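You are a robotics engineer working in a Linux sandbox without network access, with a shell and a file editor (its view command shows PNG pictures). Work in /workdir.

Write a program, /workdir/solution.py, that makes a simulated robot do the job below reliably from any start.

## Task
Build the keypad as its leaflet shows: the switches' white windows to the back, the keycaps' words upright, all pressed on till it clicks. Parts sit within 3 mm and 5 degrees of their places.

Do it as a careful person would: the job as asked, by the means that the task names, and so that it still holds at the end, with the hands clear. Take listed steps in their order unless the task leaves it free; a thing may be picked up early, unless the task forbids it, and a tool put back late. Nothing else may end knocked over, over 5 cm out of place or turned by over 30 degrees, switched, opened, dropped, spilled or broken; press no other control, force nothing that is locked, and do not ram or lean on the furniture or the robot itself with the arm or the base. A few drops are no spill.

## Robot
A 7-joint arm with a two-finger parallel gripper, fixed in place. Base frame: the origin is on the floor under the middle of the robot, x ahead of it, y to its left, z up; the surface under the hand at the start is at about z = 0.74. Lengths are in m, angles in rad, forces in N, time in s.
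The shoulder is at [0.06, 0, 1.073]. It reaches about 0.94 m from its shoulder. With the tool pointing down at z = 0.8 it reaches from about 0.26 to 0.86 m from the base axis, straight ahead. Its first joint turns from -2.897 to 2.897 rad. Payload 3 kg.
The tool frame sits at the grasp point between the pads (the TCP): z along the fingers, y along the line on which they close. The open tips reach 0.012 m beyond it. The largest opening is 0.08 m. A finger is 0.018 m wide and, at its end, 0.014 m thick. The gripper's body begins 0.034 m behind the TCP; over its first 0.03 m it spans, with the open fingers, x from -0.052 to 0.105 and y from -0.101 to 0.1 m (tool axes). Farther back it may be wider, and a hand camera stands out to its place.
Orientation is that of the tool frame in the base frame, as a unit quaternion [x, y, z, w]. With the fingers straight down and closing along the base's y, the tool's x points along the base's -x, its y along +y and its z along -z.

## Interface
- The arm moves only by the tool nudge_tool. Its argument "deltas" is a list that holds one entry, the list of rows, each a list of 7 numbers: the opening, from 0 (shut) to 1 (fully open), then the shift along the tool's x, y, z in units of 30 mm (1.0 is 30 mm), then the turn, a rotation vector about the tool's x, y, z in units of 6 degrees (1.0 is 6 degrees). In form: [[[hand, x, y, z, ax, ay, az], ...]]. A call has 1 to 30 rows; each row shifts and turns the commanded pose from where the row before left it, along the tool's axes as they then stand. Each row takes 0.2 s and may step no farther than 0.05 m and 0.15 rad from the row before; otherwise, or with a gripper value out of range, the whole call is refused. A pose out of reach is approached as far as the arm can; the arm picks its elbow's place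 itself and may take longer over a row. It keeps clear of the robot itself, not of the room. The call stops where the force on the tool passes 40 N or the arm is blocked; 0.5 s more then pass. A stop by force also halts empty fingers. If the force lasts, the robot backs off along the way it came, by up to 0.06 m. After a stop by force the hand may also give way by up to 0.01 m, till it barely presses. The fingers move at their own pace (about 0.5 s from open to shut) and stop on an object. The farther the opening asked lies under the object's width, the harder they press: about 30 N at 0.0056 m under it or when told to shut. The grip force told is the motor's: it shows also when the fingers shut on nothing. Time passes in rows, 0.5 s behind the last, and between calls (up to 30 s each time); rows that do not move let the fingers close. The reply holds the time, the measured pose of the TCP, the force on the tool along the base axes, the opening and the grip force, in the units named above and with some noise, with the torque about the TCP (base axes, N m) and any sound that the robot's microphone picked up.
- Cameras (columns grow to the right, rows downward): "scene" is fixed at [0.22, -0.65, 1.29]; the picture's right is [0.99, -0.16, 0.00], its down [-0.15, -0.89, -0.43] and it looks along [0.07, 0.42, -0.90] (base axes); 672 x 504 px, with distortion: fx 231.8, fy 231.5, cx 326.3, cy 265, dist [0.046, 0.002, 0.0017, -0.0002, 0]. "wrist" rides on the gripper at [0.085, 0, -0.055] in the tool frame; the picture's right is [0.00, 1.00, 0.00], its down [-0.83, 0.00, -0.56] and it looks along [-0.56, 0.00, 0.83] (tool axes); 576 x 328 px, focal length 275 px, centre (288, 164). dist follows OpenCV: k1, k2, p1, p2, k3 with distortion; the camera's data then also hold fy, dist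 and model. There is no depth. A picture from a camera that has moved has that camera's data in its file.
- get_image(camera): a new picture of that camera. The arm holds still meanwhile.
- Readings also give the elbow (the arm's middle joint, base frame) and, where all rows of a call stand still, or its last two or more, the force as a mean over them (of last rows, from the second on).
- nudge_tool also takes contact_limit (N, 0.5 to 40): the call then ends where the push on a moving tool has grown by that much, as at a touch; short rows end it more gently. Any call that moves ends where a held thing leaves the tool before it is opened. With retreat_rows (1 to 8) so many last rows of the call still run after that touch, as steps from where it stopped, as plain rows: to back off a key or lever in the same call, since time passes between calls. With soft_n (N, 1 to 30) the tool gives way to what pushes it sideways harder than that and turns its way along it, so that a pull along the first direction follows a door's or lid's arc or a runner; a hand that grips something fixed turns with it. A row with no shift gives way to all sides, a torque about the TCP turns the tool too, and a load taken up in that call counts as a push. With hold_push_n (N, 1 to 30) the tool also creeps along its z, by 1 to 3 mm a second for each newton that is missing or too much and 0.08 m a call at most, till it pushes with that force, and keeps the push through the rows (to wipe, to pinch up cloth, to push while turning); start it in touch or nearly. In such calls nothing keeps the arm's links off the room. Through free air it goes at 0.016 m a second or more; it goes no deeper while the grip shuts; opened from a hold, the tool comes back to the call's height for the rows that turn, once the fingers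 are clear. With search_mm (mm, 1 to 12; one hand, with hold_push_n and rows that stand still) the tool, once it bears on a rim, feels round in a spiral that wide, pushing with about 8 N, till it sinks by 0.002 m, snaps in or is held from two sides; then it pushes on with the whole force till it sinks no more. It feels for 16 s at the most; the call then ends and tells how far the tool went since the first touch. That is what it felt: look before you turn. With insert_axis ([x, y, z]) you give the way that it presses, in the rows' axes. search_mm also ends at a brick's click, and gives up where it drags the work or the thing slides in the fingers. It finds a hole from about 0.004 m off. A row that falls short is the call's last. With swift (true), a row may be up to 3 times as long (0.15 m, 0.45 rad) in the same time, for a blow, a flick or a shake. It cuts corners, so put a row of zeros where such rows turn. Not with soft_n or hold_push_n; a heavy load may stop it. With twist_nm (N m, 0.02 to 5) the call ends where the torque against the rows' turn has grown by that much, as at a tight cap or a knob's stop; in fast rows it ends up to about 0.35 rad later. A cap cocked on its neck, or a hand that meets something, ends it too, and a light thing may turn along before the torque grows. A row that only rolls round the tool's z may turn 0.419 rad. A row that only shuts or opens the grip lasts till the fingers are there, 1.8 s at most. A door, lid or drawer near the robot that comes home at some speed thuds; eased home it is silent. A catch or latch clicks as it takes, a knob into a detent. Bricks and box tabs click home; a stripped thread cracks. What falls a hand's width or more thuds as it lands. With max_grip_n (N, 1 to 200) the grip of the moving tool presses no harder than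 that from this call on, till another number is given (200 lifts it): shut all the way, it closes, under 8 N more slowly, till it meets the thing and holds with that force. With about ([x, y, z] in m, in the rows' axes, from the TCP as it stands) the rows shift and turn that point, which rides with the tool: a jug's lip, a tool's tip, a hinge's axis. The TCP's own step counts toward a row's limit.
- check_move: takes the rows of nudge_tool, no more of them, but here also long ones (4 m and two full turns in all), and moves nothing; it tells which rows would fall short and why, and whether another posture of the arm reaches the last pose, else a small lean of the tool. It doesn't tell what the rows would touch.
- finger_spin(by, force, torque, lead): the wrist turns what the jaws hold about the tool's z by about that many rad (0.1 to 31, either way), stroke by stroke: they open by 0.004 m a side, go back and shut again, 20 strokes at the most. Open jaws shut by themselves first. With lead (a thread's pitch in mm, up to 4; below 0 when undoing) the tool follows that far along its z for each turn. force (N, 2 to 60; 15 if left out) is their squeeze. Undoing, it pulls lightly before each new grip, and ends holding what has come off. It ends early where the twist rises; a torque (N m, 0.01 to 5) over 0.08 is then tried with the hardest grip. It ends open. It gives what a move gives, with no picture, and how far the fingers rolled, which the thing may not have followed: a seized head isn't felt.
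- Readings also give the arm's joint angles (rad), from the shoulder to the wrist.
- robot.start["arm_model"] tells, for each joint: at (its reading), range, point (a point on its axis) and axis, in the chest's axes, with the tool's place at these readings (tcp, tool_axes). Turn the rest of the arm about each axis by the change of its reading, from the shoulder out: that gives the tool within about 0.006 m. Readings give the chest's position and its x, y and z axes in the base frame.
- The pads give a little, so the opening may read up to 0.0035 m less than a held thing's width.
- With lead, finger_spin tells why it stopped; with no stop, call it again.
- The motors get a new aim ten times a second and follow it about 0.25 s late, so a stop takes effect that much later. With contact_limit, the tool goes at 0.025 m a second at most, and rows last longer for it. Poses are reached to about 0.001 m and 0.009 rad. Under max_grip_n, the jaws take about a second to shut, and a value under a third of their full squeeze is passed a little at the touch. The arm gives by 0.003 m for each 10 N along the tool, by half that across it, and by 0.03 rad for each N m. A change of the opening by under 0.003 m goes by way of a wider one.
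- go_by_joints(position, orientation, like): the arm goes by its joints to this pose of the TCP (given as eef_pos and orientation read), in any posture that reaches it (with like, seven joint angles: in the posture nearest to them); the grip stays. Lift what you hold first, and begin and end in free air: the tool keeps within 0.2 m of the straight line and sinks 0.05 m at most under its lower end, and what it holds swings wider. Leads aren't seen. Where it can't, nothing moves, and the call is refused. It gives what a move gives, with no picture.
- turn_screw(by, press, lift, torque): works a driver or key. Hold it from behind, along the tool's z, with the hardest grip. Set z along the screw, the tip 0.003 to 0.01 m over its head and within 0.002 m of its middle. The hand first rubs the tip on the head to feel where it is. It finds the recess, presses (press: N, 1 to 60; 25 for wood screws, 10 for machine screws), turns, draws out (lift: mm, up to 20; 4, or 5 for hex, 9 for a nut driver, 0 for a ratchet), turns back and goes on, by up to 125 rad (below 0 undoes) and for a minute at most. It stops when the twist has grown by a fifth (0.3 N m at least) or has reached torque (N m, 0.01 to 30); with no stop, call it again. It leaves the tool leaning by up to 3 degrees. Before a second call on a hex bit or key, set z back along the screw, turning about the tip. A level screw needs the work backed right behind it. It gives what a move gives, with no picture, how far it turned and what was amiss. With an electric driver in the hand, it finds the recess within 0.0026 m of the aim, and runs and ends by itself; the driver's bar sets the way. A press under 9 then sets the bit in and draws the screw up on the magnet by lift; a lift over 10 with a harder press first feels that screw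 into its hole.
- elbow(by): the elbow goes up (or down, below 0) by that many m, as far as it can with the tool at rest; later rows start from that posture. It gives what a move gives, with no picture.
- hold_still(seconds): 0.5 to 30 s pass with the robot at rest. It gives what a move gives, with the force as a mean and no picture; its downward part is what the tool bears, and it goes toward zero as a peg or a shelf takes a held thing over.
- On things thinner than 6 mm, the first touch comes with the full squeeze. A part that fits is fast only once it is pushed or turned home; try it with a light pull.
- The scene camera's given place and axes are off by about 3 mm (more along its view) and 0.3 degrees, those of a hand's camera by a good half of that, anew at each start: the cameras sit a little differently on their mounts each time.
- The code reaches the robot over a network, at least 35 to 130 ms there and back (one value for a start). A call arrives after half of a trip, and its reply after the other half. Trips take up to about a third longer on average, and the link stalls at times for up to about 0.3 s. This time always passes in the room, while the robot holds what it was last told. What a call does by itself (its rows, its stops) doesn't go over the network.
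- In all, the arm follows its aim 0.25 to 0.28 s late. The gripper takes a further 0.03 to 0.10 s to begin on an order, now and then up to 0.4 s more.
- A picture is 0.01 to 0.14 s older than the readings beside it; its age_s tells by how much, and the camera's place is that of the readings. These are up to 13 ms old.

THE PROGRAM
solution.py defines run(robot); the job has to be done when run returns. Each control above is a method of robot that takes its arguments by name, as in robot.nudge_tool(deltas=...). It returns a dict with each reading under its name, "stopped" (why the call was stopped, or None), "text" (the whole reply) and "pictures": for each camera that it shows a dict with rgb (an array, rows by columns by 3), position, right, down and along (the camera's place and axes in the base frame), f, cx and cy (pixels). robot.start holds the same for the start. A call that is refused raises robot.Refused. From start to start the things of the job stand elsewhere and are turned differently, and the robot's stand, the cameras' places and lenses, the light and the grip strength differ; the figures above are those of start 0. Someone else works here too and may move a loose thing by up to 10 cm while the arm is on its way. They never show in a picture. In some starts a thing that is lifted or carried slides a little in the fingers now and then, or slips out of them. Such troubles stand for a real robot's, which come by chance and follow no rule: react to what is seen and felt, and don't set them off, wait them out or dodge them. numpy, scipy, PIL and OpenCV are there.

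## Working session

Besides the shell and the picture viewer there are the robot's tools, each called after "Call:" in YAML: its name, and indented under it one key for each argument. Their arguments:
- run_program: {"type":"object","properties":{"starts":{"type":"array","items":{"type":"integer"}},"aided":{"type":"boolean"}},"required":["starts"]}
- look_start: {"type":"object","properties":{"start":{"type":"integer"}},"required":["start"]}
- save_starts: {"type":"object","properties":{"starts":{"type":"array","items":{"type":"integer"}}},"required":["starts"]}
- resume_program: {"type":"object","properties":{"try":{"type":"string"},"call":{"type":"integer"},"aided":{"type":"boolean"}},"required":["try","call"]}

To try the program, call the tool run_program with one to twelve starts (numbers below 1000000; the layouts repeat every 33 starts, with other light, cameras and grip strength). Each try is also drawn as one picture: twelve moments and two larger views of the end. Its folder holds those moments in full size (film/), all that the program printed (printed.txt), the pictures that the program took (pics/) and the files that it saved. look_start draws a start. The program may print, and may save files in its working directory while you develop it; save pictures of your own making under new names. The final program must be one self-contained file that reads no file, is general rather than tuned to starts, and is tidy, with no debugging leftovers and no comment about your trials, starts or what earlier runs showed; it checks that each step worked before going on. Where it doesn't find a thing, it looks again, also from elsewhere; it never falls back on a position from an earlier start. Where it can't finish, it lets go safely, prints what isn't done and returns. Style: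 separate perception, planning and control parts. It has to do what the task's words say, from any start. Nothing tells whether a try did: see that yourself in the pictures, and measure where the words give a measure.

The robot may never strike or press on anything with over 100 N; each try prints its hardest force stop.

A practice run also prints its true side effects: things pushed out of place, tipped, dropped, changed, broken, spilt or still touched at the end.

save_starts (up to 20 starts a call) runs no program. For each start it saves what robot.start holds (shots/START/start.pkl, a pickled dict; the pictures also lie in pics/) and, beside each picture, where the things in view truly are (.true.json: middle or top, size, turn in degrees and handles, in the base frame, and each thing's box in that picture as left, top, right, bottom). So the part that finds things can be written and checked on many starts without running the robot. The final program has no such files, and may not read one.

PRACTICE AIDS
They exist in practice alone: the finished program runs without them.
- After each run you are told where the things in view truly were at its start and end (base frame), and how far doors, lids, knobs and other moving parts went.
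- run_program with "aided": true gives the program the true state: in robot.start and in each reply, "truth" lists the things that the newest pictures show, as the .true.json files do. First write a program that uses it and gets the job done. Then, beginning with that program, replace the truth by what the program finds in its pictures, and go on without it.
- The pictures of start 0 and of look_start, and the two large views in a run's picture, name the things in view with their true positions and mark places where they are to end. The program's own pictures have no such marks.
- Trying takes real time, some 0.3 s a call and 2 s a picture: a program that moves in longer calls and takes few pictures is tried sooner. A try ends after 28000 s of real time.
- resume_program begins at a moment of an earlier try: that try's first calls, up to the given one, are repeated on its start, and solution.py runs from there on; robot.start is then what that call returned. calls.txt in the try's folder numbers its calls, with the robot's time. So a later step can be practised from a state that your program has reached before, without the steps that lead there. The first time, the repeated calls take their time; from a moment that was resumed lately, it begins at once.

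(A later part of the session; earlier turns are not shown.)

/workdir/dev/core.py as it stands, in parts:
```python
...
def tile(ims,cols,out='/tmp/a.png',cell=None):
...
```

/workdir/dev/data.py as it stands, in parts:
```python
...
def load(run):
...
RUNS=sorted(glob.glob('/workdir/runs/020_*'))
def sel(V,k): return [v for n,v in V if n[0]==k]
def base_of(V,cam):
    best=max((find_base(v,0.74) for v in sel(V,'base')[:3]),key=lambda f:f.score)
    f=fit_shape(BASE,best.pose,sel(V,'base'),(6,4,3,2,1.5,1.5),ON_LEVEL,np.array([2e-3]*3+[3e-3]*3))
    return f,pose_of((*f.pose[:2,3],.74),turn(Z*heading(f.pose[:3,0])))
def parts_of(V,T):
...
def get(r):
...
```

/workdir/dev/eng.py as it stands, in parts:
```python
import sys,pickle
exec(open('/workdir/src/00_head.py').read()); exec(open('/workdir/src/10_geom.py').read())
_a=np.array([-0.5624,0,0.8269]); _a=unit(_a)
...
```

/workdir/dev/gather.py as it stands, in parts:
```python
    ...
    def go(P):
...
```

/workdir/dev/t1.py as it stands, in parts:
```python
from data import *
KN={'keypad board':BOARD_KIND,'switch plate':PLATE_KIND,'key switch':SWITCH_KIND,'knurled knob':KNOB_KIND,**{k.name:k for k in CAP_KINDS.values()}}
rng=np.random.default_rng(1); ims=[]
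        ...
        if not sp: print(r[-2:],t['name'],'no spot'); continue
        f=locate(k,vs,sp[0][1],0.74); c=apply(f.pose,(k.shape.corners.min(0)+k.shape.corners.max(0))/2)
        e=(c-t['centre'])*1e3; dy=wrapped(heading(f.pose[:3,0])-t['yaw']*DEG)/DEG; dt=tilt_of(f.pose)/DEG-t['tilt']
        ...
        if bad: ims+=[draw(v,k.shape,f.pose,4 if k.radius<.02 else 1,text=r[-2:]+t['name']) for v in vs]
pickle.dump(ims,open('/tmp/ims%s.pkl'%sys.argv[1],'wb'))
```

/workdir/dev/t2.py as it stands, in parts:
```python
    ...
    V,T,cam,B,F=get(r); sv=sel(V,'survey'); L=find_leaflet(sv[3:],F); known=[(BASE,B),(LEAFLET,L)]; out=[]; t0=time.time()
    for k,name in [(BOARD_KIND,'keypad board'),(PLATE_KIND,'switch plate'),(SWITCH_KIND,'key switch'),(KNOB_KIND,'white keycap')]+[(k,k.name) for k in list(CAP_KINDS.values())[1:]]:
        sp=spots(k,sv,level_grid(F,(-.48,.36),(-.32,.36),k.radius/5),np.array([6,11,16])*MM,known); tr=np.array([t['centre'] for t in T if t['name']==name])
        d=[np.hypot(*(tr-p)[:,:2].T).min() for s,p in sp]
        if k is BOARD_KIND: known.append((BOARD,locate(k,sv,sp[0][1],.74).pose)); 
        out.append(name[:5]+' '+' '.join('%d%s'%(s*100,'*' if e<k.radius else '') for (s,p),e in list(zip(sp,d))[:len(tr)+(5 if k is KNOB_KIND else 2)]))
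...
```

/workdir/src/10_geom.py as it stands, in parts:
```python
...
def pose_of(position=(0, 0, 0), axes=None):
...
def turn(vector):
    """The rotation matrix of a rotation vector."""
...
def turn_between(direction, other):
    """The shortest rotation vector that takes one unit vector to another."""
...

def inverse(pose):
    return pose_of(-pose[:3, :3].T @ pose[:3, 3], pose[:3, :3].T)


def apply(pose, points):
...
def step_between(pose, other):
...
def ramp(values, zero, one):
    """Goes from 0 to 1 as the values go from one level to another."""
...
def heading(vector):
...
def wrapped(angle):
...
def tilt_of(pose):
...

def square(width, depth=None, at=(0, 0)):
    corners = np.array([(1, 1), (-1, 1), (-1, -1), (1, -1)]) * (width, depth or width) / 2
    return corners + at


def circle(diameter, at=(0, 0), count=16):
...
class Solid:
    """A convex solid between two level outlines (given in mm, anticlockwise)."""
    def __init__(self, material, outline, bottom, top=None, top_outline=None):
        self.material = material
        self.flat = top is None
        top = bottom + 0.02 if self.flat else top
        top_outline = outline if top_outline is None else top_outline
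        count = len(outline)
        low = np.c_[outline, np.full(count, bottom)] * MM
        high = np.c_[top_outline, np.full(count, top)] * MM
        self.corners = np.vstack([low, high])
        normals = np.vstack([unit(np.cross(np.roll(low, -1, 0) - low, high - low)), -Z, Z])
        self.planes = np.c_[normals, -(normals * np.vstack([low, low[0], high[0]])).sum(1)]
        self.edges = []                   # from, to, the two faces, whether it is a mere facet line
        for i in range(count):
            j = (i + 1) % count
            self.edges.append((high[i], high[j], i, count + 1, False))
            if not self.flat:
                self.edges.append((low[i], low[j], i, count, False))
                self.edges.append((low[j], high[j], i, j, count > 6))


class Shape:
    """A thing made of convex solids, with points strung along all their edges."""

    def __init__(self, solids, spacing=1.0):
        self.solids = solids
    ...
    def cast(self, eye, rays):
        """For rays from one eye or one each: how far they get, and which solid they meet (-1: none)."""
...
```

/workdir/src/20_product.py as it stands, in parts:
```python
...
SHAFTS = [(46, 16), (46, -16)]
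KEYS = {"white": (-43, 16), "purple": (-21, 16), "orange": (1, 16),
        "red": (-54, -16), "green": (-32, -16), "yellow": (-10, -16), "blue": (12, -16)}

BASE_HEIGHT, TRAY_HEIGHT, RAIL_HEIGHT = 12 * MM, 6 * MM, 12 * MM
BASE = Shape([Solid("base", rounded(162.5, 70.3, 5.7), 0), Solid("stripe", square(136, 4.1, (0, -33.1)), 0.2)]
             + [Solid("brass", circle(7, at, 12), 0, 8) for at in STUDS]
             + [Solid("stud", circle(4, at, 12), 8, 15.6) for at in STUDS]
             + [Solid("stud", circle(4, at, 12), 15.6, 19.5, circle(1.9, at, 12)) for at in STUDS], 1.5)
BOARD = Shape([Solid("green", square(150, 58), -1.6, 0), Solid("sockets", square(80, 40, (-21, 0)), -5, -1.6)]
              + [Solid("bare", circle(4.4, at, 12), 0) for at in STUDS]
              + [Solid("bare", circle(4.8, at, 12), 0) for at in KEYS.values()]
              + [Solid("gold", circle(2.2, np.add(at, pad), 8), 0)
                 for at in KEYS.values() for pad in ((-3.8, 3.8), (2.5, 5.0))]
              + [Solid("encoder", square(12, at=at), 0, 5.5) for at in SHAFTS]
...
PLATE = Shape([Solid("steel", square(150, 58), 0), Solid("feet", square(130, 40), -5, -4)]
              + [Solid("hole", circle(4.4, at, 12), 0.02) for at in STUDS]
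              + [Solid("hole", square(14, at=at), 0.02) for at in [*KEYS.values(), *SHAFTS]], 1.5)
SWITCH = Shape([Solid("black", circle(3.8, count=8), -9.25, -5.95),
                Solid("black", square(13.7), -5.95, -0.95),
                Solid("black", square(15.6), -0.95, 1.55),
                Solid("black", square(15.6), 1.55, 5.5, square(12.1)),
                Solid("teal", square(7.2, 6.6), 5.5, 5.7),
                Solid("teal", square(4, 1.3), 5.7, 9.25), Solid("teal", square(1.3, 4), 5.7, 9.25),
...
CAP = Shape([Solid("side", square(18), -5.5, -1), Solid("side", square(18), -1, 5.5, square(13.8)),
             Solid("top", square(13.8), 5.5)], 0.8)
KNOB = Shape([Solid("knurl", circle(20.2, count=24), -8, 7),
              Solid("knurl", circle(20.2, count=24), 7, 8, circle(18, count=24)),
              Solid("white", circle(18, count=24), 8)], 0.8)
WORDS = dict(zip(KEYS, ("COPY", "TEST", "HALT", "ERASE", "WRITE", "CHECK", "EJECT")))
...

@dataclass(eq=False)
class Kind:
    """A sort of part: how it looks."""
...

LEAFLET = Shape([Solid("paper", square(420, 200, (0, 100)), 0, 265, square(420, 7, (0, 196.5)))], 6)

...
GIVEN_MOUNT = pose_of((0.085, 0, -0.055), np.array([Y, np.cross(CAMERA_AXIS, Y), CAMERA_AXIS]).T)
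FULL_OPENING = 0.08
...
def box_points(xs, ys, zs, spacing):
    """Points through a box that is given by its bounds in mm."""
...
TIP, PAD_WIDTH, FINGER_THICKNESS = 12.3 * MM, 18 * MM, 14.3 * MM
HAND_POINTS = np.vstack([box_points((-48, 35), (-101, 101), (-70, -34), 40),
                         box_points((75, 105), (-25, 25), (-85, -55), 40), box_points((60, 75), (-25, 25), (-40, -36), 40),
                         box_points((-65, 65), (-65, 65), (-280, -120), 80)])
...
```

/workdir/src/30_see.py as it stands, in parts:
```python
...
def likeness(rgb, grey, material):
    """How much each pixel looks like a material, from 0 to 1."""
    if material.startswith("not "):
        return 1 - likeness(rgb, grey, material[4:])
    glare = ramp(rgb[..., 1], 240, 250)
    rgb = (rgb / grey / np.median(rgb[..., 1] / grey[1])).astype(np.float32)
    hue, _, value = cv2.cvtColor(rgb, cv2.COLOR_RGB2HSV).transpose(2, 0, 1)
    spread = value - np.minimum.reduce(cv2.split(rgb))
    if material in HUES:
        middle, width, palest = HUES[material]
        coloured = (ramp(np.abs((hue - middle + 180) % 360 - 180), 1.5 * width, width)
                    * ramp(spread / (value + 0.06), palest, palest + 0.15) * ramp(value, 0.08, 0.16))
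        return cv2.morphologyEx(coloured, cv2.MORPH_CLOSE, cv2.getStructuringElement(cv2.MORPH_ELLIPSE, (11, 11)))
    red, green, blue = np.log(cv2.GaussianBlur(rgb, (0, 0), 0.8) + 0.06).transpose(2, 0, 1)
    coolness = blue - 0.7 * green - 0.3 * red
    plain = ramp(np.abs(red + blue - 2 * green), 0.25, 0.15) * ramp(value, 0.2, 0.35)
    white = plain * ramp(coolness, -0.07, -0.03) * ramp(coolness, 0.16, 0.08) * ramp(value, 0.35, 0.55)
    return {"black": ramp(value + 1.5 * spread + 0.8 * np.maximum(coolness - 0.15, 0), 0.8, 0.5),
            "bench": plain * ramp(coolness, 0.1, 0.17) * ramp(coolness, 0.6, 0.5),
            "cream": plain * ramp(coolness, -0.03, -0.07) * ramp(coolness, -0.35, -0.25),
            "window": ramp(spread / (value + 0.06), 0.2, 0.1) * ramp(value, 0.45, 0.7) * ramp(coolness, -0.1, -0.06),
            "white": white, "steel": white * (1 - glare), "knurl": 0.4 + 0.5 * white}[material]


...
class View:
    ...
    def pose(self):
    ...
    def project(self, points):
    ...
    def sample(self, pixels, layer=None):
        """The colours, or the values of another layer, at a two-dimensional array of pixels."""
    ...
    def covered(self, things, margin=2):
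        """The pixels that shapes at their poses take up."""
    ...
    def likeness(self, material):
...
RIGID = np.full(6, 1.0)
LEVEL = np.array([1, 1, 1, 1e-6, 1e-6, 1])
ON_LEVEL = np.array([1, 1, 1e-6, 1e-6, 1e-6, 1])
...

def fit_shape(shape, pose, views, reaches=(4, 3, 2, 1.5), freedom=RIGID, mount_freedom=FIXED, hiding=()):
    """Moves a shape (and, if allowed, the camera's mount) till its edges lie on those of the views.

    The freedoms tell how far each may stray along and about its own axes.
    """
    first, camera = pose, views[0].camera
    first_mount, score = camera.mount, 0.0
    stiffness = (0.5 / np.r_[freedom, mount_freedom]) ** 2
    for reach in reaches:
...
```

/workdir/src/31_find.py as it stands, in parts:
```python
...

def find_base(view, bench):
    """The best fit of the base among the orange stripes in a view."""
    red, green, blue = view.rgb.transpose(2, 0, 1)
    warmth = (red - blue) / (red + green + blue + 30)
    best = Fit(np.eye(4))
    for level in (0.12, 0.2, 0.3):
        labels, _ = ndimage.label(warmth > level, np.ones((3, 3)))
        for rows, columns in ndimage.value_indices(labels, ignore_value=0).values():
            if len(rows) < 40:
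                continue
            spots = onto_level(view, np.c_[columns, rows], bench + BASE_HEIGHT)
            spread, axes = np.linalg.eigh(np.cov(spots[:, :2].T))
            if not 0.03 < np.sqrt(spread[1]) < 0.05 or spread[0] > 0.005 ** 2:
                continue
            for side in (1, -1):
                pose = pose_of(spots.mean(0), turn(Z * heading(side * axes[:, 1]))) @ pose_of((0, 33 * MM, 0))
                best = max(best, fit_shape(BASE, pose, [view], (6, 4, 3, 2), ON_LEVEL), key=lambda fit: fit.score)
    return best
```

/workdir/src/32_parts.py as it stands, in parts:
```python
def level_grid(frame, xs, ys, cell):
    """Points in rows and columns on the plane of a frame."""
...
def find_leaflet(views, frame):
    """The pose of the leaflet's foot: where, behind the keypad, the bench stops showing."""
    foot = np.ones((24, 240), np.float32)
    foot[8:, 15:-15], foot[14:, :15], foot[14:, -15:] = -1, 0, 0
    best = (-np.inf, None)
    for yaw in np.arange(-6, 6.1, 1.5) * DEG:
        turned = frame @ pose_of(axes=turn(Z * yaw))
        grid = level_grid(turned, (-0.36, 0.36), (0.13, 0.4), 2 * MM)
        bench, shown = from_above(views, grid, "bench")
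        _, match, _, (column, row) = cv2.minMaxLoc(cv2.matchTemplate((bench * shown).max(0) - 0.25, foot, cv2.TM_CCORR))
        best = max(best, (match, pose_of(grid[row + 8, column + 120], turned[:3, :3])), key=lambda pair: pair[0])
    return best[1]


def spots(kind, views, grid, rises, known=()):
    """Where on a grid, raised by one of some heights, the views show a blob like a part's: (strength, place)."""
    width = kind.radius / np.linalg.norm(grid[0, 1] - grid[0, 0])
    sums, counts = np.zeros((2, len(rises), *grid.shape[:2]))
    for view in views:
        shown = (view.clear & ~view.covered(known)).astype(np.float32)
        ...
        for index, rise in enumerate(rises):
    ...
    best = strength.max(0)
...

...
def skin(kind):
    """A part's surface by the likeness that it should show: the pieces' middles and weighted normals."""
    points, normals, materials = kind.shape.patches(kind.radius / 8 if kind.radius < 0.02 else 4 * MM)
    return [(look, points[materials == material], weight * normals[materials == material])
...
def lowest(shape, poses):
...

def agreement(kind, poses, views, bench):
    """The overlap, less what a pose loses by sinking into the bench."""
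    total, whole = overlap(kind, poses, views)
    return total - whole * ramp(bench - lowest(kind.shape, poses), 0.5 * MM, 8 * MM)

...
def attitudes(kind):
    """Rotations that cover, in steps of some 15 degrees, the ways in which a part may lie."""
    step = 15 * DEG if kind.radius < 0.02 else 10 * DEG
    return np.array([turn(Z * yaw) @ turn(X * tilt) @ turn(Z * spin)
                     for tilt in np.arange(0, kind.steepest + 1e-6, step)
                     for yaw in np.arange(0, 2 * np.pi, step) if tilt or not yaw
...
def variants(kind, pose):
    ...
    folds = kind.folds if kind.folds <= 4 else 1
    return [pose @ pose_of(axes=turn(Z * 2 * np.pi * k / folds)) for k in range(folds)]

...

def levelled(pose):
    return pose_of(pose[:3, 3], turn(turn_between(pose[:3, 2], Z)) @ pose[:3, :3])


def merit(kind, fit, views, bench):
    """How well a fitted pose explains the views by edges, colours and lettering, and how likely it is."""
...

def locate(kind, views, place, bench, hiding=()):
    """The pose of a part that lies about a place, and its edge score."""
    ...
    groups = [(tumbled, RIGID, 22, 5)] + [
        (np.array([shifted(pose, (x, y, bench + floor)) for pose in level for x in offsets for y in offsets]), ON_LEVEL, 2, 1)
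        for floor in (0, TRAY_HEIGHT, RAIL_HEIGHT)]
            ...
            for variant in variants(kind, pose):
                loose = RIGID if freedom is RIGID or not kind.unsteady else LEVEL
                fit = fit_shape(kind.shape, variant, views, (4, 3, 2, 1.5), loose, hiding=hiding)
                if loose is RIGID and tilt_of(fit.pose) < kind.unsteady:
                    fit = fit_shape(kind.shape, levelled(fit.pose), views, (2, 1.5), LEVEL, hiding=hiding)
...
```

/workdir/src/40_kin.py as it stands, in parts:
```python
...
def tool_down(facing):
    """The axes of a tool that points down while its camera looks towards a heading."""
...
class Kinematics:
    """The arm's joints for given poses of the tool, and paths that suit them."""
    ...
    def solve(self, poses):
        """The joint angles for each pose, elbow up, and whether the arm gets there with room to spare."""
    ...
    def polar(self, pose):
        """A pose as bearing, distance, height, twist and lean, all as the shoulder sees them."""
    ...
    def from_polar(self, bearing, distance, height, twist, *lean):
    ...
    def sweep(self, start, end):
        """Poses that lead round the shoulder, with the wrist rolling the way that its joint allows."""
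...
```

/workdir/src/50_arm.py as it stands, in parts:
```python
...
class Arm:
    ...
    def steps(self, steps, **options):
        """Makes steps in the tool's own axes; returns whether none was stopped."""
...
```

```bash
cd /workdir && python - <<'E'
s=open('src/10_geom.py').read()
s=s.replace('''        self.material = material
        self.flat = top is None
''','''        self.material, self.given = material, (outline, bottom, top, top_outline)
        self.flat = top is None
''')
s=s.replace('''                self.edges.append((low[j], high[j], i, j, count > 6))
''','''                self.edges.append((low[j], high[j], i, j, count > 6))

    def moved(self, offset):
        shift = offset / MM
        return Solid(self.material, *(None if value is None else value + by
                                      for value, by in zip(self.given, (shift[:2], shift[2], shift[2], shift[:2]))))
''')
s=s.replace('''def inverse(pose):''','''def turned(vector, about=(0, 0, 0)):
    """The pose that turns things about a point."""
    return pose_of(about - turn(vector) @ about, turn(vector))


def inverse(pose):''')
s=s.replace('''def square(width''','''def levelled(pose):
    return pose_of(pose[:3, 3], turn(turn_between(pose[:3, 2], Z)) @ pose[:3, :3])


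def square(width''')
open('src/10_geom.py','w').write(s.rstrip()+'\n')
s=open('src/32_parts.py').read()
a=s.index('def levelled'); b=s.index('def merit')
s=s[:a]+s[b:]
s=s.replace("turned = frame @ pose_of(axes=turn(Z * yaw))","trial = frame @ turned(Z * yaw)").replace("level_grid(turned,","level_grid(trial,").replace("turned[:3, :3]","trial[:3, :3]").replace("pose @ pose_of(axes=turn(Z * 2 * np.pi * k / folds))","pose @ turned(Z * 2 * np.pi * k / folds)")
s=s.replace("views, bench","views").replace("place, bench","place").replace("bench - lowest","BENCH - lowest").replace("bench + floor","BENCH + floor")
s=s.replace('''def spots(kind''','''def floor_heights(views, grid, without=()):
    """The heights of bench, trays, plate and other things on a grid; NaN where no view shows it.

    Shapes to do without are replaced by the floor around them.
    """
    levels = {"bench": 0, "cream": TRAY_HEIGHT, "steel": RAIL_HEIGHT + 5 * MM}
    cell = np.linalg.norm(grid[0, 1] - grid[0, 0])
    disc = lambda size: cv2.getStructuringElement(cv2.MORPH_ELLIPSE, (int(size / cell) | 1,) * 2)
    heights, shown, judged = np.full(grid.shape[:2], np.nan), False, False
    for material, level in reversed(levels.items()):
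        seen = np.zeros(grid.shape[:2], np.uint8)
        for view in views:
            pixels = view.project(grid + level * Z)
            free = view.sample(pixels, np.float32(view.clear & ~view.covered(without, 3))) > 0.9
            seen |= free & (view.sample(pixels, view.likeness(material)) > 0.5)
            if not level:
                shown, judged = shown | (view.sample(pixels, np.float32(view.clear)) > 0.9), judged | free
        heights[cv2.morphologyEx(seen, cv2.MORPH_OPEN, disc(5 * MM)) > 0] = level
    other = cv2.morphologyEx(np.uint8(judged & np.isnan(heights)), cv2.MORPH_OPEN, disc(7 * MM))
    if not np.isnan(heights).all():
        heights = heights[tuple(ndimage.distance_transform_edt(np.isnan(heights), return_distances=False, return_indices=True))]
    heights[cv2.dilate(other, disc(5 * MM)) > 0] = CLUTTER_HEIGHT
    return np.where(shown, heights + BENCH, np.nan)


def spots(kind''')
open('src/32_parts.py','w').write(s)
s=open('src/30_see.py').read()
s=s.replace('''"bench": plain * ramp(coolness, 0.1, 0.17) * ramp(coolness, 0.6, 0.5),''','''"bench": ramp(coolness, 0.1, 0.17) * ramp(np.abs(hue - 208), 24, 18) * ramp(coolness * np.sqrt(value), 0.55, 0.45),''')
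open('src/30_see.py','w').write(s)
s=open('src/31_find.py').read()
s=s.replace("def find_base(view, bench):",'def find_base(view, shape):').replace("bench + BASE_HEIGHT","BENCH + BASE_HEIGHT").replace("fit_shape(BASE,","fit_shape(shape,").replace('"""The best fit of the base among','"""The best fit of the keypad\'s shape among')
open('src/31_find.py','w').write(s)

s=open('src/20_product.py').read()
s=s.replace('BASE_HEIGHT, TRAY_HEIGHT, RAIL_HEIGHT = 12 * MM, 6 * MM, 12 * MM','''BENCH = 0.74
BASE_HEIGHT, TRAY_HEIGHT, RAIL_HEIGHT, CLUTTER_HEIGHT = 12 * MM, 6 * MM, 12 * MM, 26 * MM''')
a=s.index('@dataclass(eq=False)\nclass Kind'); b=s.index('LEAFLET =')
s=s[:a]+'''class Hold:
    """Two opposite faces of a part by which the pads can take it (given in mm).

    The pads close along the y of its frame. With a level for the fingertips it serves to mount
    the part; without one, only to move or right it.
    """

    def __init__(self, width, length, low, high, tips=None, yaw=0.0, at=(0, 0), deepest=-np.inf):
        self.frame = pose_of(np.r_[at, 0] * MM, turn(Z * yaw * DEG))
        self.width, self.length, self.deepest = width * MM, length * MM, deepest * MM
        self.tips = None if tips is None else tips * MM
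        self.middle = Z * (low + high) / 2 * MM
        self.face = np.array([(u, 0, z) for u in np.arange(0.5 - length / 2, length / 2)
                              for z in np.arange(low + 0.25, high, 0.5)]) * MM - self.middle


@dataclass(eq=False)
class Kind:
    """A sort of part: how it looks, how it may lie, how it is held and how it goes in."""
    name: str
    shape: Shape
    looks: dict                       # its materials, each with the likeness that it shows and a weight
    holds: list
    radius: float
    folds: int                        # in how many turns about its z its outline is the same
    entry: float                      # how far above its seat it meets the rim, stud or shaft
    word: str = ""

    @property
    def small(self):
        return self.radius < 0.02


BOARD_KIND = Kind("board", BOARD, {"green": ("green", 1), "encoder": ("not green", 2), "shaft": ("not green", 2)},
                  [Hold(58, 130, -1.6, 0, tips=-3.2)]
                  + [Hold(6, 3, 7, 19, yaw=yaw, at=at, deepest=6.5) for at in SHAFTS for yaw in range(0, 180, 30)],
                  radius=60 * MM, folds=2, entry=11.5 * MM)
PLATE_KIND = Kind("plate", PLATE, {"steel": ("steel", 1), "hole": ("not steel", 1)}, [Hold(58, 130, -2, 0, tips=-3.2)],
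                  radius=60 * MM, folds=2, entry=9.5 * MM)
SWITCH_KIND = Kind("switch", SWITCH, {"black": ("black", 1), "teal": ("teal", 2), "white": ("window", 2)},
                   [Hold(15.6, 15, -1, 1.5, tips=-0.1), Hold(15.6, 15, -1, 1.5, yaw=90)],
                   radius=10 * MM, folds=4, entry=5 * MM)
CAP_KINDS = {colour: Kind(colour + " keycap", CAP, {"side": (colour, 1), "top": (colour, 1)},
                          [Hold(18, 18, -5.5, -1, tips=-3), Hold(18, 18, -5.5, -1, yaw=90)],
                          radius=10 * MM, folds=4, entry=2.5 * MM, word=word) for colour, word in WORDS.items()}
KNOB_KIND = Kind("knob", KNOB, {"white": ("white", 1), "knurl": ("knurl", 0.5)},
                 [Hold(20.2, 3, -8, 7, tips=0, yaw=yaw) for yaw in range(0, 180, 30)],
                 radius=11 * MM, folds=24, entry=9.3 * MM)


class Step:
    """A part and its seat in the keypad's frame (given in mm), with the room for the fingers to let go."""

    def __init__(self, name, kind, at, height, room, yaw=0.0):
        self.name, self.kind, self.room = name, kind, room * MM
        self.seat = pose_of(np.r_[at, height] * MM, turn(Z * yaw * DEG))


STEPS = ([Step("board", BOARD_KIND, (0, 0), 9.6, 8), Step("plate", PLATE_KIND, (0, 0), 14.3, 8)]
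         + [Step(f"switch for the {colour} key", SWITCH_KIND, at, 15.25, 5 if at[1] > 0 else 2.4) for colour, at in KEYS.items()]
         + [Step(f"{colour} keycap", CAP_KINDS[colour], at, 27.15, 5 if at[1] > 0 else 0.7) for colour, at in KEYS.items()]
         + [Step("front knob", KNOB_KIND, SHAFTS[1], 27, 4), Step("back knob", KNOB_KIND, SHAFTS[0], 27, 4, yaw=90)])


@cache
def keypad_shape(count):
    """The keypad after so many steps."""
    return Shape(BASE.solids + [solid.moved(step.seat[:3, 3]) for step in STEPS[:count] for solid in step.kind.shape.solids
                                if count < 2 or solid.material not in ("bare", "gold", "sockets", "feet")], 1.2)


'''+s[b:]
a=s.index('HAND_POINTS =')
s=s[:a]+'''HAND_POINTS = np.vstack([box_points((-50, 37), (-103, 103), (-32.1, -32), 12), box_points((-52, 40), (-103, 103), (-90, -50), 50),
                         box_points((62, 77), (-27, 27), (-34.1, -34), 12), box_points((92, 107), (-27, 27), (-53.1, -53), 12),
                         box_points((-65, 110), (-65, 65), (-130, -85), 70), box_points((-65, 65), (-65, 65), (-280, -180), 130)])


def hand_points(opening, shut=None):
    """Points of the hand that may touch things as the fingers go from one opening to another."""
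    inner, outer = (opening if shut is None else shut) / MM / 2, opening / MM / 2
    finger = np.vstack([box_points((-9, 9), (inner, outer + FINGER_THICKNESS / MM), (TIP / MM, TIP / MM), 3),
                        box_points((-9, 9), (outer, outer + 16), (-8, 5), 9), box_points((-10, 10), (outer + 8, outer + 26), (-22, -22), 11)])
    return np.unique(np.vstack([HAND_POINTS, finger, finger * (1, -1, 1)]), axis=0)
'''
open('src/20_product.py','w').write(s)
s=open('src/32_parts.py').read()
s=s.replace("kind.radius / 8 if kind.radius < 0.02 else 4 * MM","1.25 * MM if kind.small else 4 * MM")
s=s.replace('''    step = 15 * DEG if kind.radius < 0.02 else 10 * DEG
''','''    step, steepest = (15 * DEG, np.pi) if kind.small else (10 * DEG, 25 * DEG)
''').replace("kind.steepest + 1e-6","steepest + 1e-6")
s=s.replace("loose = RIGID if freedom is RIGID or not kind.unsteady else LEVEL","loose = LEVEL if kind.small and freedom is ON_LEVEL else RIGID").replace("if loose is RIGID and tilt_of(fit.pose) < kind.unsteady:","if kind.small and loose is RIGID and tilt_of(fit.pose) < 8 * DEG:")
open('src/32_parts.py','w').write(s)
for f in ('dev/data.py','dev/t1.py','dev/t2.py'):
    s=open(f).read(); s=s.replace("find_base(v,0.74)","find_base(v,BASE)").replace("sp[0][1],0.74)","sp[0][1])").replace("sp[0][1],.74)","sp[0][1])"); open(f,'w').write(s)
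E
cat > src/41_plan.py <<'E'


class Relief:
    """The height of whatever stands on the bench, on a grid round the keypad's first place."""

    CELL, HALF = 1 * MM, 750

    def __init__(self, frame, height):
        self.frame, self.heights = frame, np.full((2 * self.HALF,) * 2, height, np.float32)

    def cells(self, points):
        local = apply(inverse(self.frame), points)[..., :2]
        return np.clip(np.rint(local / self.CELL).astype(int) + self.HALF, 0, 2 * self.HALF - 1)

    def window(self, points, margin):
        """The slices of the grid that hold some points, and the places of their cells."""
        cells, margin = self.cells(points).reshape(-1, 2), int(margin / self.CELL)
        slices = tuple(map(slice, np.maximum(cells.min(0) - margin, 0), np.minimum(cells.max(0) + margin + 1, 2 * self.HALF)))
        return slices, apply(self.frame, np.stack([*((np.mgrid[slices] - self.HALF) * self.CELL), 0 * self.heights[slices]], -1))

    def under(self, points):
        return self.heights[tuple(np.moveaxis(self.cells(points), -1, 0))]

    def copy(self, least=0.0):
        return Relief(self.frame, np.maximum(self.heights, least))

    def add(self, shape, pose, margin=1 * MM):
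        """Raises the relief to a shape at its pose, grown by a margin."""
        slices, places = self.window(apply(pose, shape.corners), margin)
        above = places.reshape(-1, 3) + Z
        tops = above[:, 2] - np.concatenate([shape.cast(eyes, -pose[2:3, :3])[0] for eyes in
                                             np.array_split(apply(inverse(pose), above), 1 + len(above) // 4000)])
        tops = ndimage.maximum_filter(tops.reshape(places.shape[:2]), 2 * int(margin / self.CELL) + 1)
        self.heights[slices] = np.maximum(self.heights[slices], tops)
        return self

    def gaps(self, poses, points):
        """For each pose of the tool: how far the lowest of its points stays above the relief."""
        poses = np.reshape(poses, (-1, 4, 4))
        points = points @ poses[:, :3, :3].mT + poses[:, None, :3, 3]
        return (points[..., 2] - self.under(points)).min(1)


def viewpoint(target, facing, slant, height, pitch=0.0):
    """The tool's pose from which the camera, at a height over a target, sees it at a slant from the plumb."""
    axes = tool_down(facing) @ turn(Y * pitch)
    eye = target + turn(Z * facing) @ (-height * np.tan(slant), 0, height)
    return pose_of(eye - axes @ GIVEN_MOUNT[:3, 3], axes)


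def plan_view(kinematics, relief, place, small, facings):
    """A pose for a close look at a place, from another side than those already used; None if there is none."""
    outward, poses, costs = heading(place - kinematics.shoulder), [], []
    heights, best_slant = ((0.118, 0.15, 0.19), 32 if facings else 16) if small else ((0.2, 0.25), 28)
    for twist, slant, height, pitch in itertools.product(range(-105, 196, 15), (16, 28, 36, 44, 52), heights, (0, -12, -24)):
        if slant + pitch < 45:
            poses.append(viewpoint(place, outward + twist * DEG, slant * DEG, height, pitch * DEG))
            apart = min((abs(wrapped(outward + twist * DEG - facing)) for facing in facings), default=np.pi) / DEG
            costs.append(abs(slant - best_slant) / 10 - pitch / 12 + height / 0.03 + abs(twist) / 90 + max(80 - apart, 0) / 15)
    poses = np.array(poses)[np.argsort(costs)]
    poses = poses[relief.gaps(poses, hand_points(FULL_OPENING)) > 3 * MM]
    for first in range(0, len(poses), 200):
        reached = kinematics.solve(poses[first:first + 200])[1]
        if reached.any():
            return poses[first + reached.argmax()]
    return None


def plan_route(kinematics, relief, start, end, points):
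    """Poses that lead from one pose to another clear of the relief; None if there are none."""
    ends = np.array([kinematics.polar(start), kinematics.polar(end)])
    least = min(2 * MM, *relief.gaps([start, end], points)) - 1 * MM
    for farthest, rise in ((1, 0), (1, 0.015), (1, 0.04), (0.72, 0.015), (0.66, 0.04), (0.58, 0.08), (0.5, 0.14)):
        vias = [kinematics.from_polar(bearing, min(distance, farthest), height + rise, *rest)
                for bearing, distance, height, *rest in ends]
        stops = [start, *vias, end] if rise else [start, end]
        poses = np.array([pose for pair in itertools.pairwise(stops) for pose in kinematics.sweep(*pair)[1:]])
        if relief.gaps(poses, points).min() >= least and kinematics.solve(poses[:-1] if len(poses) > 1 else poses)[1].all():
            return poses
    return None


@dataclass
class Grasp:
    hold: Hold
    grip: np.ndarray                  # the tool in the hold's frame, once the pads have squared the part up
    tool: np.ndarray                  # the tool in the room, as the fingers close
    opening: float
    mounts: bool                      # whether the part can go straight to its seat


RESTS = {0: 0.0, 30: 2.0, 45: 2.5, 78: 4.0, 90: 4.5, 110: 5.5}     # tilts to set a part down at, in degrees, and their costs


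def best_rest(kind, hold, grip):
    """The turn about the closing line at which a part is best set down with the hand clear of the bench, and its cost."""
    corners, hand = apply(inverse(hold.frame), kind.shape.corners), apply(grip, REST_POINTS)
    for tilt, cost in RESTS.items() if kind.small else [(0, 0.0)]:
        for angle in (tilt * DEG, -tilt * DEG):
            up = np.array([-np.sin(angle), 0, np.cos(angle)])
            if (hand @ up).min() > (corners @ up).min() + 1 * MM:
                return angle, cost
    return None, np.inf


def grips(kind, hold, pose):
    """The ways to lay the pads on a hold whose frame is at a pose: (cost, grip, whether it mounts the part)."""
    aside = np.arange(-9, 10, 3) * MM if hold.length < 0.02 else np.arange(-60, 61, 15) * MM
    for flip, pitch in itertools.product((0, np.pi), np.arange(-180, 180, 6) * DEG):
        axes = tool_down(flip) @ turn(Y * pitch)
        if (pose[:3, :3] @ axes)[2, 2] > -np.cos(52 * DEG):
            continue
        if pitch == 0 and hold.tips is not None and (tilt_of(pose) < 4 * DEG or not kind.small):
            for offset in [0] if kind.small else aside[1:-1]:
                yield abs(offset) / 0.03 - 10, pose_of((offset, 0, hold.tips + TIP), axes), True
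        across, along = hold.face @ axes[:, 0], hold.face @ axes[:, 2]
        for offset, depth in itertools.product(aside, np.array([0, 1.5, 3, 4.5, 6, 8]) * MM):
            under = hold.face[(np.abs(across - offset) < PAD_WIDTH / 2 - 0.5 * MM) & (along < depth - 0.5 * MM)]
            grip = pose_of(hold.middle + axes @ (offset, 0, depth - TIP), axes)
            if len(under) >= 8 and grip[2, 3] + TIP * axes[2, 2] - abs(axes[2, 0]) * PAD_WIDTH / 2 > hold.deepest:
                lopsided = abs(under[:, 0].mean()) / (0.2 * hold.length) + np.linalg.norm(hold.frame[:3, 3]) / 0.04
                yield (2 * max(1 - len(under) / 36, 0) + lopsided + 0.5 * abs(offset) / aside.max()
                       + best_rest(kind, hold, grip)[1]), grip, False


def plan_grasp(kinematics, relief, kind, pose):
    """The best grasp that the arm reaches with the hand clear of the relief; None if there is none."""
    options = []
    for hold in kind.holds:
        frame = pose @ hold.frame
        rolls = [roll for roll in np.array([0, 6, -6, 12, -12, 18, -18]) * DEG
                 if abs((frame @ turned(X * roll))[2, 1]) < np.sin(24 * DEG) and (kind.small or abs(roll) < 7 * DEG)]
        leans = [(roll, frame @ turned(X * roll, hold.middle)) for roll in rolls]
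        for cost, grip, mounts in grips(kind, hold, frame) if rolls else ():
            for roll, lean in leans:
                if cost < np.inf and not (mounts and roll):
                    tool = lean @ grip
                    options.append((cost + abs(roll) / (5 * DEG) + np.arccos(min(-tool[2, 2], 1)) / (40 * DEG), hold, grip, tool, mounts))
    options.sort(key=lambda option: option[0])
    best = (np.inf, None)
    for first in range(0, len(options), 300):
        if options[first][0] > best[0]:
            break
        for hold, (margin, penalty) in itertools.product(kind.holds, ((7 * MM, 0), (4 * MM, 1))):
            batch = [option for option in options[first:first + 300] if option[1] is hold]
            if not batch:
                continue
            tools = np.array([option[3] for option in batch])
            gaps = relief.gaps(tools, hand_points(hold.width + margin, hold.width))
            costs = np.array([option[0] for option in batch]) + penalty + 2 * ramp(gaps, 2 * MM, 0.6 * MM)
            costs[gaps < 0.6 * MM] = np.inf
            open_to = np.flatnonzero(costs < best[0])
            if len(open_to):
                costs[open_to[~kinematics.solve(tools[open_to])[1]]] = np.inf
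            if costs.min() < best[0]:
                _, _, grip, tool, mounts = batch[costs.argmin()]
                best = (costs.min(), Grasp(hold, grip, tool, hold.width + margin, mounts))
    return best[1]


def plan_set_down(kinematics, relief, kind, hold, grip):
    """The tool's pose for setting a held part down on free bench in easy reach; None if there is none."""
    rest = turned(Y * (best_rest(kind, hold, grip)[0] or 0))
    rest[2, 3] -= lowest(kind.shape, rest @ inverse(hold.frame))
    slices, places = relief.window(apply(relief.frame, [(-0.45, -0.3, 0), (0.3, 0.15, 0)]), 0)
    room = ndimage.distance_transform_edt(np.pad(relief.heights[slices] < BENCH + 2 * MM, 1))[1:-1, 1:-1] * relief.CELL
    places, room = places[::15, ::15].reshape(-1, 3), room[::15, ::15].ravel()
    needed = (0.03 if kind.small else 0.085) + np.linalg.norm(hold.frame[:3, 3])
    costs = (np.abs(np.linalg.norm((places - kinematics.shoulder)[:, :2], axis=1) - 0.52) / 0.05
             + np.linalg.norm(places - relief.frame[:3, 3], axis=1) / 0.15 + 8 * ramp(room, needed + 0.025, needed / 2))
    for place in places[np.argsort(costs)[:150:3]]:
        tools = np.array([pose_of(place, turn(Z * yaw)) @ rest @ grip for yaw in np.arange(24) * 15 * DEG])
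        good = kinematics.solve(tools)[1] & (relief.gaps(tools, hand_points(hold.width + 6 * MM, hold.width)) > 0.5 * MM)
        corners = apply(inverse(hold.frame @ grip), kind.shape.corners)
        good &= relief.gaps(tools, corners) > -1 * MM
        if good.any():
            return min(tools[good], key=lambda tool: abs(kinematics.polar(tool)[3] - 30 * DEG))
    return None
E
python - <<'E'
s=open('/workdir/src/20_product.py').read()
s+='''

REST_POINTS = np.unique(hand_points(0) * (1, 0, 1), axis=0)
'''
open('/workdir/src/20_product.py','w').write(s)
E
cat > dev/t3.py <<'E'
from data import *
KN={'keypad board':BOARD_KIND,'switch plate':PLATE_KIND,'key switch':SWITCH_KIND,'knurled knob':KNOB_KIND,**{k.name:k for k in CAP_KINDS.values()}}
K=Kinematics(pickle.load(open('/workdir/shots/5/start.pkl','rb'))); ims=[]
for r in RUNS[int(sys.argv[1])::2]:
    V,T,cam,B,F=get(r); sv=sel(V,'survey'); L=find_leaflet(sv[3:],F); R=Relief(F,BENCH+CLUTTER_HEIGHT); t0=time.time()
    def note(vs,pts,m,wo=()):
        sl,pl=R.window(pts,m); h=floor_heights(vs,pl,wo); R.heights[sl]=np.where(np.isnan(h),R.heights[sl],h)
    note(sv,apply(F,[(-.65,-.35,0),(.5,.48,0)]),0,[(BASE,B)]); print('floor',time.time()-t0); n=0
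    for t,vs in parts_of(V,T):
        k=KN[t['name']]; f=locate(k,vs,np.array(t['centre']))
        if f.score<.3: continue
        note(vs,f.pose[:3,3],.07 if k.small else .13,[(k.shape,f.pose),(BASE,B)]); Q=R.copy().add(BASE,B).add(LEAFLET,L,5*MM); t0=time.time()
        g=plan_grasp(K,Q,k,f.pose); dt=time.time()-t0; rr=np.linalg.norm((f.pose[:3,3]-K.shoulder)[:2])
        if g is None or not g.mounts:
            if g:
                rest=best_rest(k,g.hold,g.grip)[0]; sd=plan_set_down(K,Q,k,g.hold,g.grip)
                print(r[-2:],t['name'],'r %.2f tilt %d'%(rr,t['tilt']),'hold',k.holds.index(g.hold),'lean %.0f pitch %.0f roll %.0f rest %.0f open %.0f'%(180-tilt_of(g.tool)/DEG,180-tilt_of(g.grip)/DEG,np.linalg.norm(step_between(f.pose@g.hold.frame@g.grip,g.tool)[3:])/DEG,rest/DEG,(g.opening-g.hold.width)*1e3),'tip',apply(g.grip,(0,0,TIP))[[0,2]]*1e3,'down',None if sd is None else np.round(apply(inverse(F),sd[:3,3])[:2]*1e3),'%.1fs'%dt)
            else: print(r[-2:],t['name'],'r %.2f tilt %d'%(rr,t['tilt']),'NONE %.1fs'%dt)
            sl,pl=Q.window(f.pose[:3,3],.05 if k.small else .12); im=cv2.applyColorMap(np.uint8(np.clip((Q.heights[sl]-BENCH)*8000,0,255)),cv2.COLORMAP_VIRIDIS); sc=200/im.shape[0]
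            im=cv2.resize(im,None,fx=sc,fy=sc,interpolation=cv2.INTER_NEAREST); ph=cv2.resize(np.uint8(vs[0].sample(vs[0].project(pl+Z*.004))[...,::-1]),None,fx=sc,fy=sc)
            for p in apply(g.tool,[q for q in hand_points(g.opening) if q[2]>.012]) if g else []: c=(Q.cells(p)-[sl[0].start,sl[1].start])*sc; cv2.circle(im,(int(c[1]),int(c[0])),1,(0,0,255),-1)
            cv2.putText(ph,r[-2:]+t['name'][:8],(2,12),0,.45,(0,0,255)); ims+=[np.hstack([ph,im])]
        else: n+=1
    print(r[-2:],'direct',n)
pickle.dump(ims,open('/tmp/ims%s.pkl'%sys.argv[1],'wb'))
E
cd dev; export OMP_NUM_THREADS=1 OPENBLAS_NUM_THREADS=1; python t3.py 0 > /tmp/o0 2>&1 & python t3.py 1 > /tmp/o1 2>&1; wait; cat /tmp/o0 /tmp/o1 | cut -c1-150; python -c "
from core import *
ims=sum((pickle.load(open('/tmp/ims%d.pkl'%i,'rb')) for i in (0,1)),[])
tile(ims[:60],6,cell=(300,150))"
```

```text
Traceback (most recent call last):
  File "/workdir/dev/t3.py", line 1, in <module>
    from data import *
  File "/workdir/dev/data.py", line 1, in <module>
    from core import *
  File "/workdir/dev/core.py", line 20, in <module>
    if os.path.exists('/tmp/a.png') and 'runs' not in os.getcwd(): os.remove('/tmp/a.png')
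                                                                   ~~~~~~~~~^^^^^^^^^^^^^^
FileNotFoundError: [Errno 2] No such file or directory: '/tmp/a.png'
floor 1.1716582775115967
38 orange keycap r 0.62 tilt 22 hold 1 lean 21 pitch 0 roll 0 rest 0 open 7 tip [ 0.   -3.25] down [ -30. -105.] 0.2s
38 purple keycap r 0.86 tilt 0 NONE 1.0s
38 red keycap r 0.87 tilt 0 NONE 0.9s
38 knurled knob r 0.81 tilt 0 hold 2 lean 6 pitch 6 roll 0 rest 0 open 7 tip [ 0.  -0.5] down [ -30. -106.] 0.6s
38 key switch r 0.75 tilt 90 hold 0 lean 9 pitch 84 roll 0 rest 45 open 7 tip [ 2.98 -0.06] down [-30. -99.] 0.1s
38 keypad board r 0.81 tilt 15 hold 10 lean 3 pitch 18 roll 0 rest 0 open 7 tip [ 0.93 10.15] down [-193. -137.] 0.6s
38 direct 12
floor 1.1547131538391113
43 purple keycap r 0.82 tilt 0 hold 1 lean 12 pitch 12 roll 0 rest 0 open 7 tip [-5.87 -2.  ] down [-118.  -78.] 0.3s
43 orange keycap r 0.80 tilt 0 hold 1 lean 6 pitch 6 roll 0 rest 0 open 7 tip [ 0.   -3.25] down [-119.  -76.] 0.2s
43 key switch r 0.57 tilt 33 hold 1 lean 15 pitch 6 roll 18 rest 0 open 7 tip [5.97 0.88] down [-122.  -71.] 0.6s
43 direct 13
floor 1.1165928840637207
46 blue keycap r 0.65 tilt 23 hold 0 lean 11 pitch 18 roll 0 rest 0 open 7 tip [ 5.71 -1.4 ] down [ 90. -92.] 0.2s
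46 key switch r 0.62 tilt 90 hold 0 lean 3 pitch 90 roll 0 rest -45 open 7 tip [-4.5   3.25] down [ 92. -92.] 0.1s
46 direct 14
floor 1.20241117477417
55 orange keycap r 0.63 tilt 0 hold 1 lean 6 pitch 6 roll 0 rest 0 open 7 tip [ 2.98 -2.94] down [105. -88.] 0.2s
55 red keycap r 0.68 tilt 27 hold 0 lean 9 pitch 24 roll 6 rest 0 open 7 tip [-5.48 -0.81] down [105. -90.] 0.2s
55 blue keycap r 0.81 tilt 0 hold 1 lean 12 pitch 12 roll 0 rest 0 open 7 tip [-5.87 -2.  ] down [105. -87.] 0.2s
55 switch plate r 0.73 tilt 0 hold 0 lean 7 pitch 0 roll 6 rest 0 open 7 tip [ 0.  -2.5] down [ 165. -135.] 0.1s
55 key switch r 0.71 tilt 0 hold 1 lean 12 pitch 12 roll 0 rest 0 open 7 tip [-0.62 -2.68] down [105. -92.] 0.2s
55 key switch r 0.73 tilt 0 hold 1 lean 0 pitch 0 roll 0 rest 0 open 7 tip [ 0.   -1.25] down [105. -90.] 0.2s
55 key switch r 0.61 tilt 0 hold 1 lean 6 pitch 6 roll 0 rest 0 open 7 tip [-3.14 -0.93] down [105. -92.] 0.2s
55 key switch r 0.54 tilt 34 hold 0 lean 15 pitch 18 roll 0 rest 0 open 7 tip [ 1.46 -4.96] down [105. -85.] 0.2s
55 keypad board r 0.40 tilt 6 hold 0 lean 0 pitch 0 roll 6 rest 0 open 7 tip [ 0.  -2.3] down [ 165. -135.] 0.6s
55 direct 7
floor 1.173410177230835
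62 purple keycap r 0.64 tilt 21 hold 0 lean 10 pitch 18 roll 0 rest 0 open 7 tip [ 5.71 -1.4 ] down [ 75. -92.] 0.2s
62 yellow keycap r 0.76 tilt 20 hold 0 lean 10 pitch 18 roll 0 rest 0 open 7 tip [ 5.71 -1.4 ] down [ 75. -88.] 0.2s
62 switch plate r 0.74 tilt 0 hold 0 lean 7 pitch 0 roll 6 rest 0 open 7 tip [ 0.  -2.5] down [-150. -135.] 0.1s
62 key switch r 0.62 tilt 33 hold 0 lean 1 pitch 30 roll 0 rest 0 open 7 tip [ 2.25 -3.65] down [ 77. -93.] 0.2s
62 keypad board r 0.53 tilt 1 hold 1 lean 1 pitch 0 roll 0 rest 0 open 7 tip [ 0.  11.5] down [-345.   -0.] 0.6s
62 key switch r 0.49 tilt 140 hold 1 lean 9 pitch 138 roll 0 rest 90 open 7 tip [-2.23  2.26] down [ 82. -88.] 0.2s
62 direct 10
```

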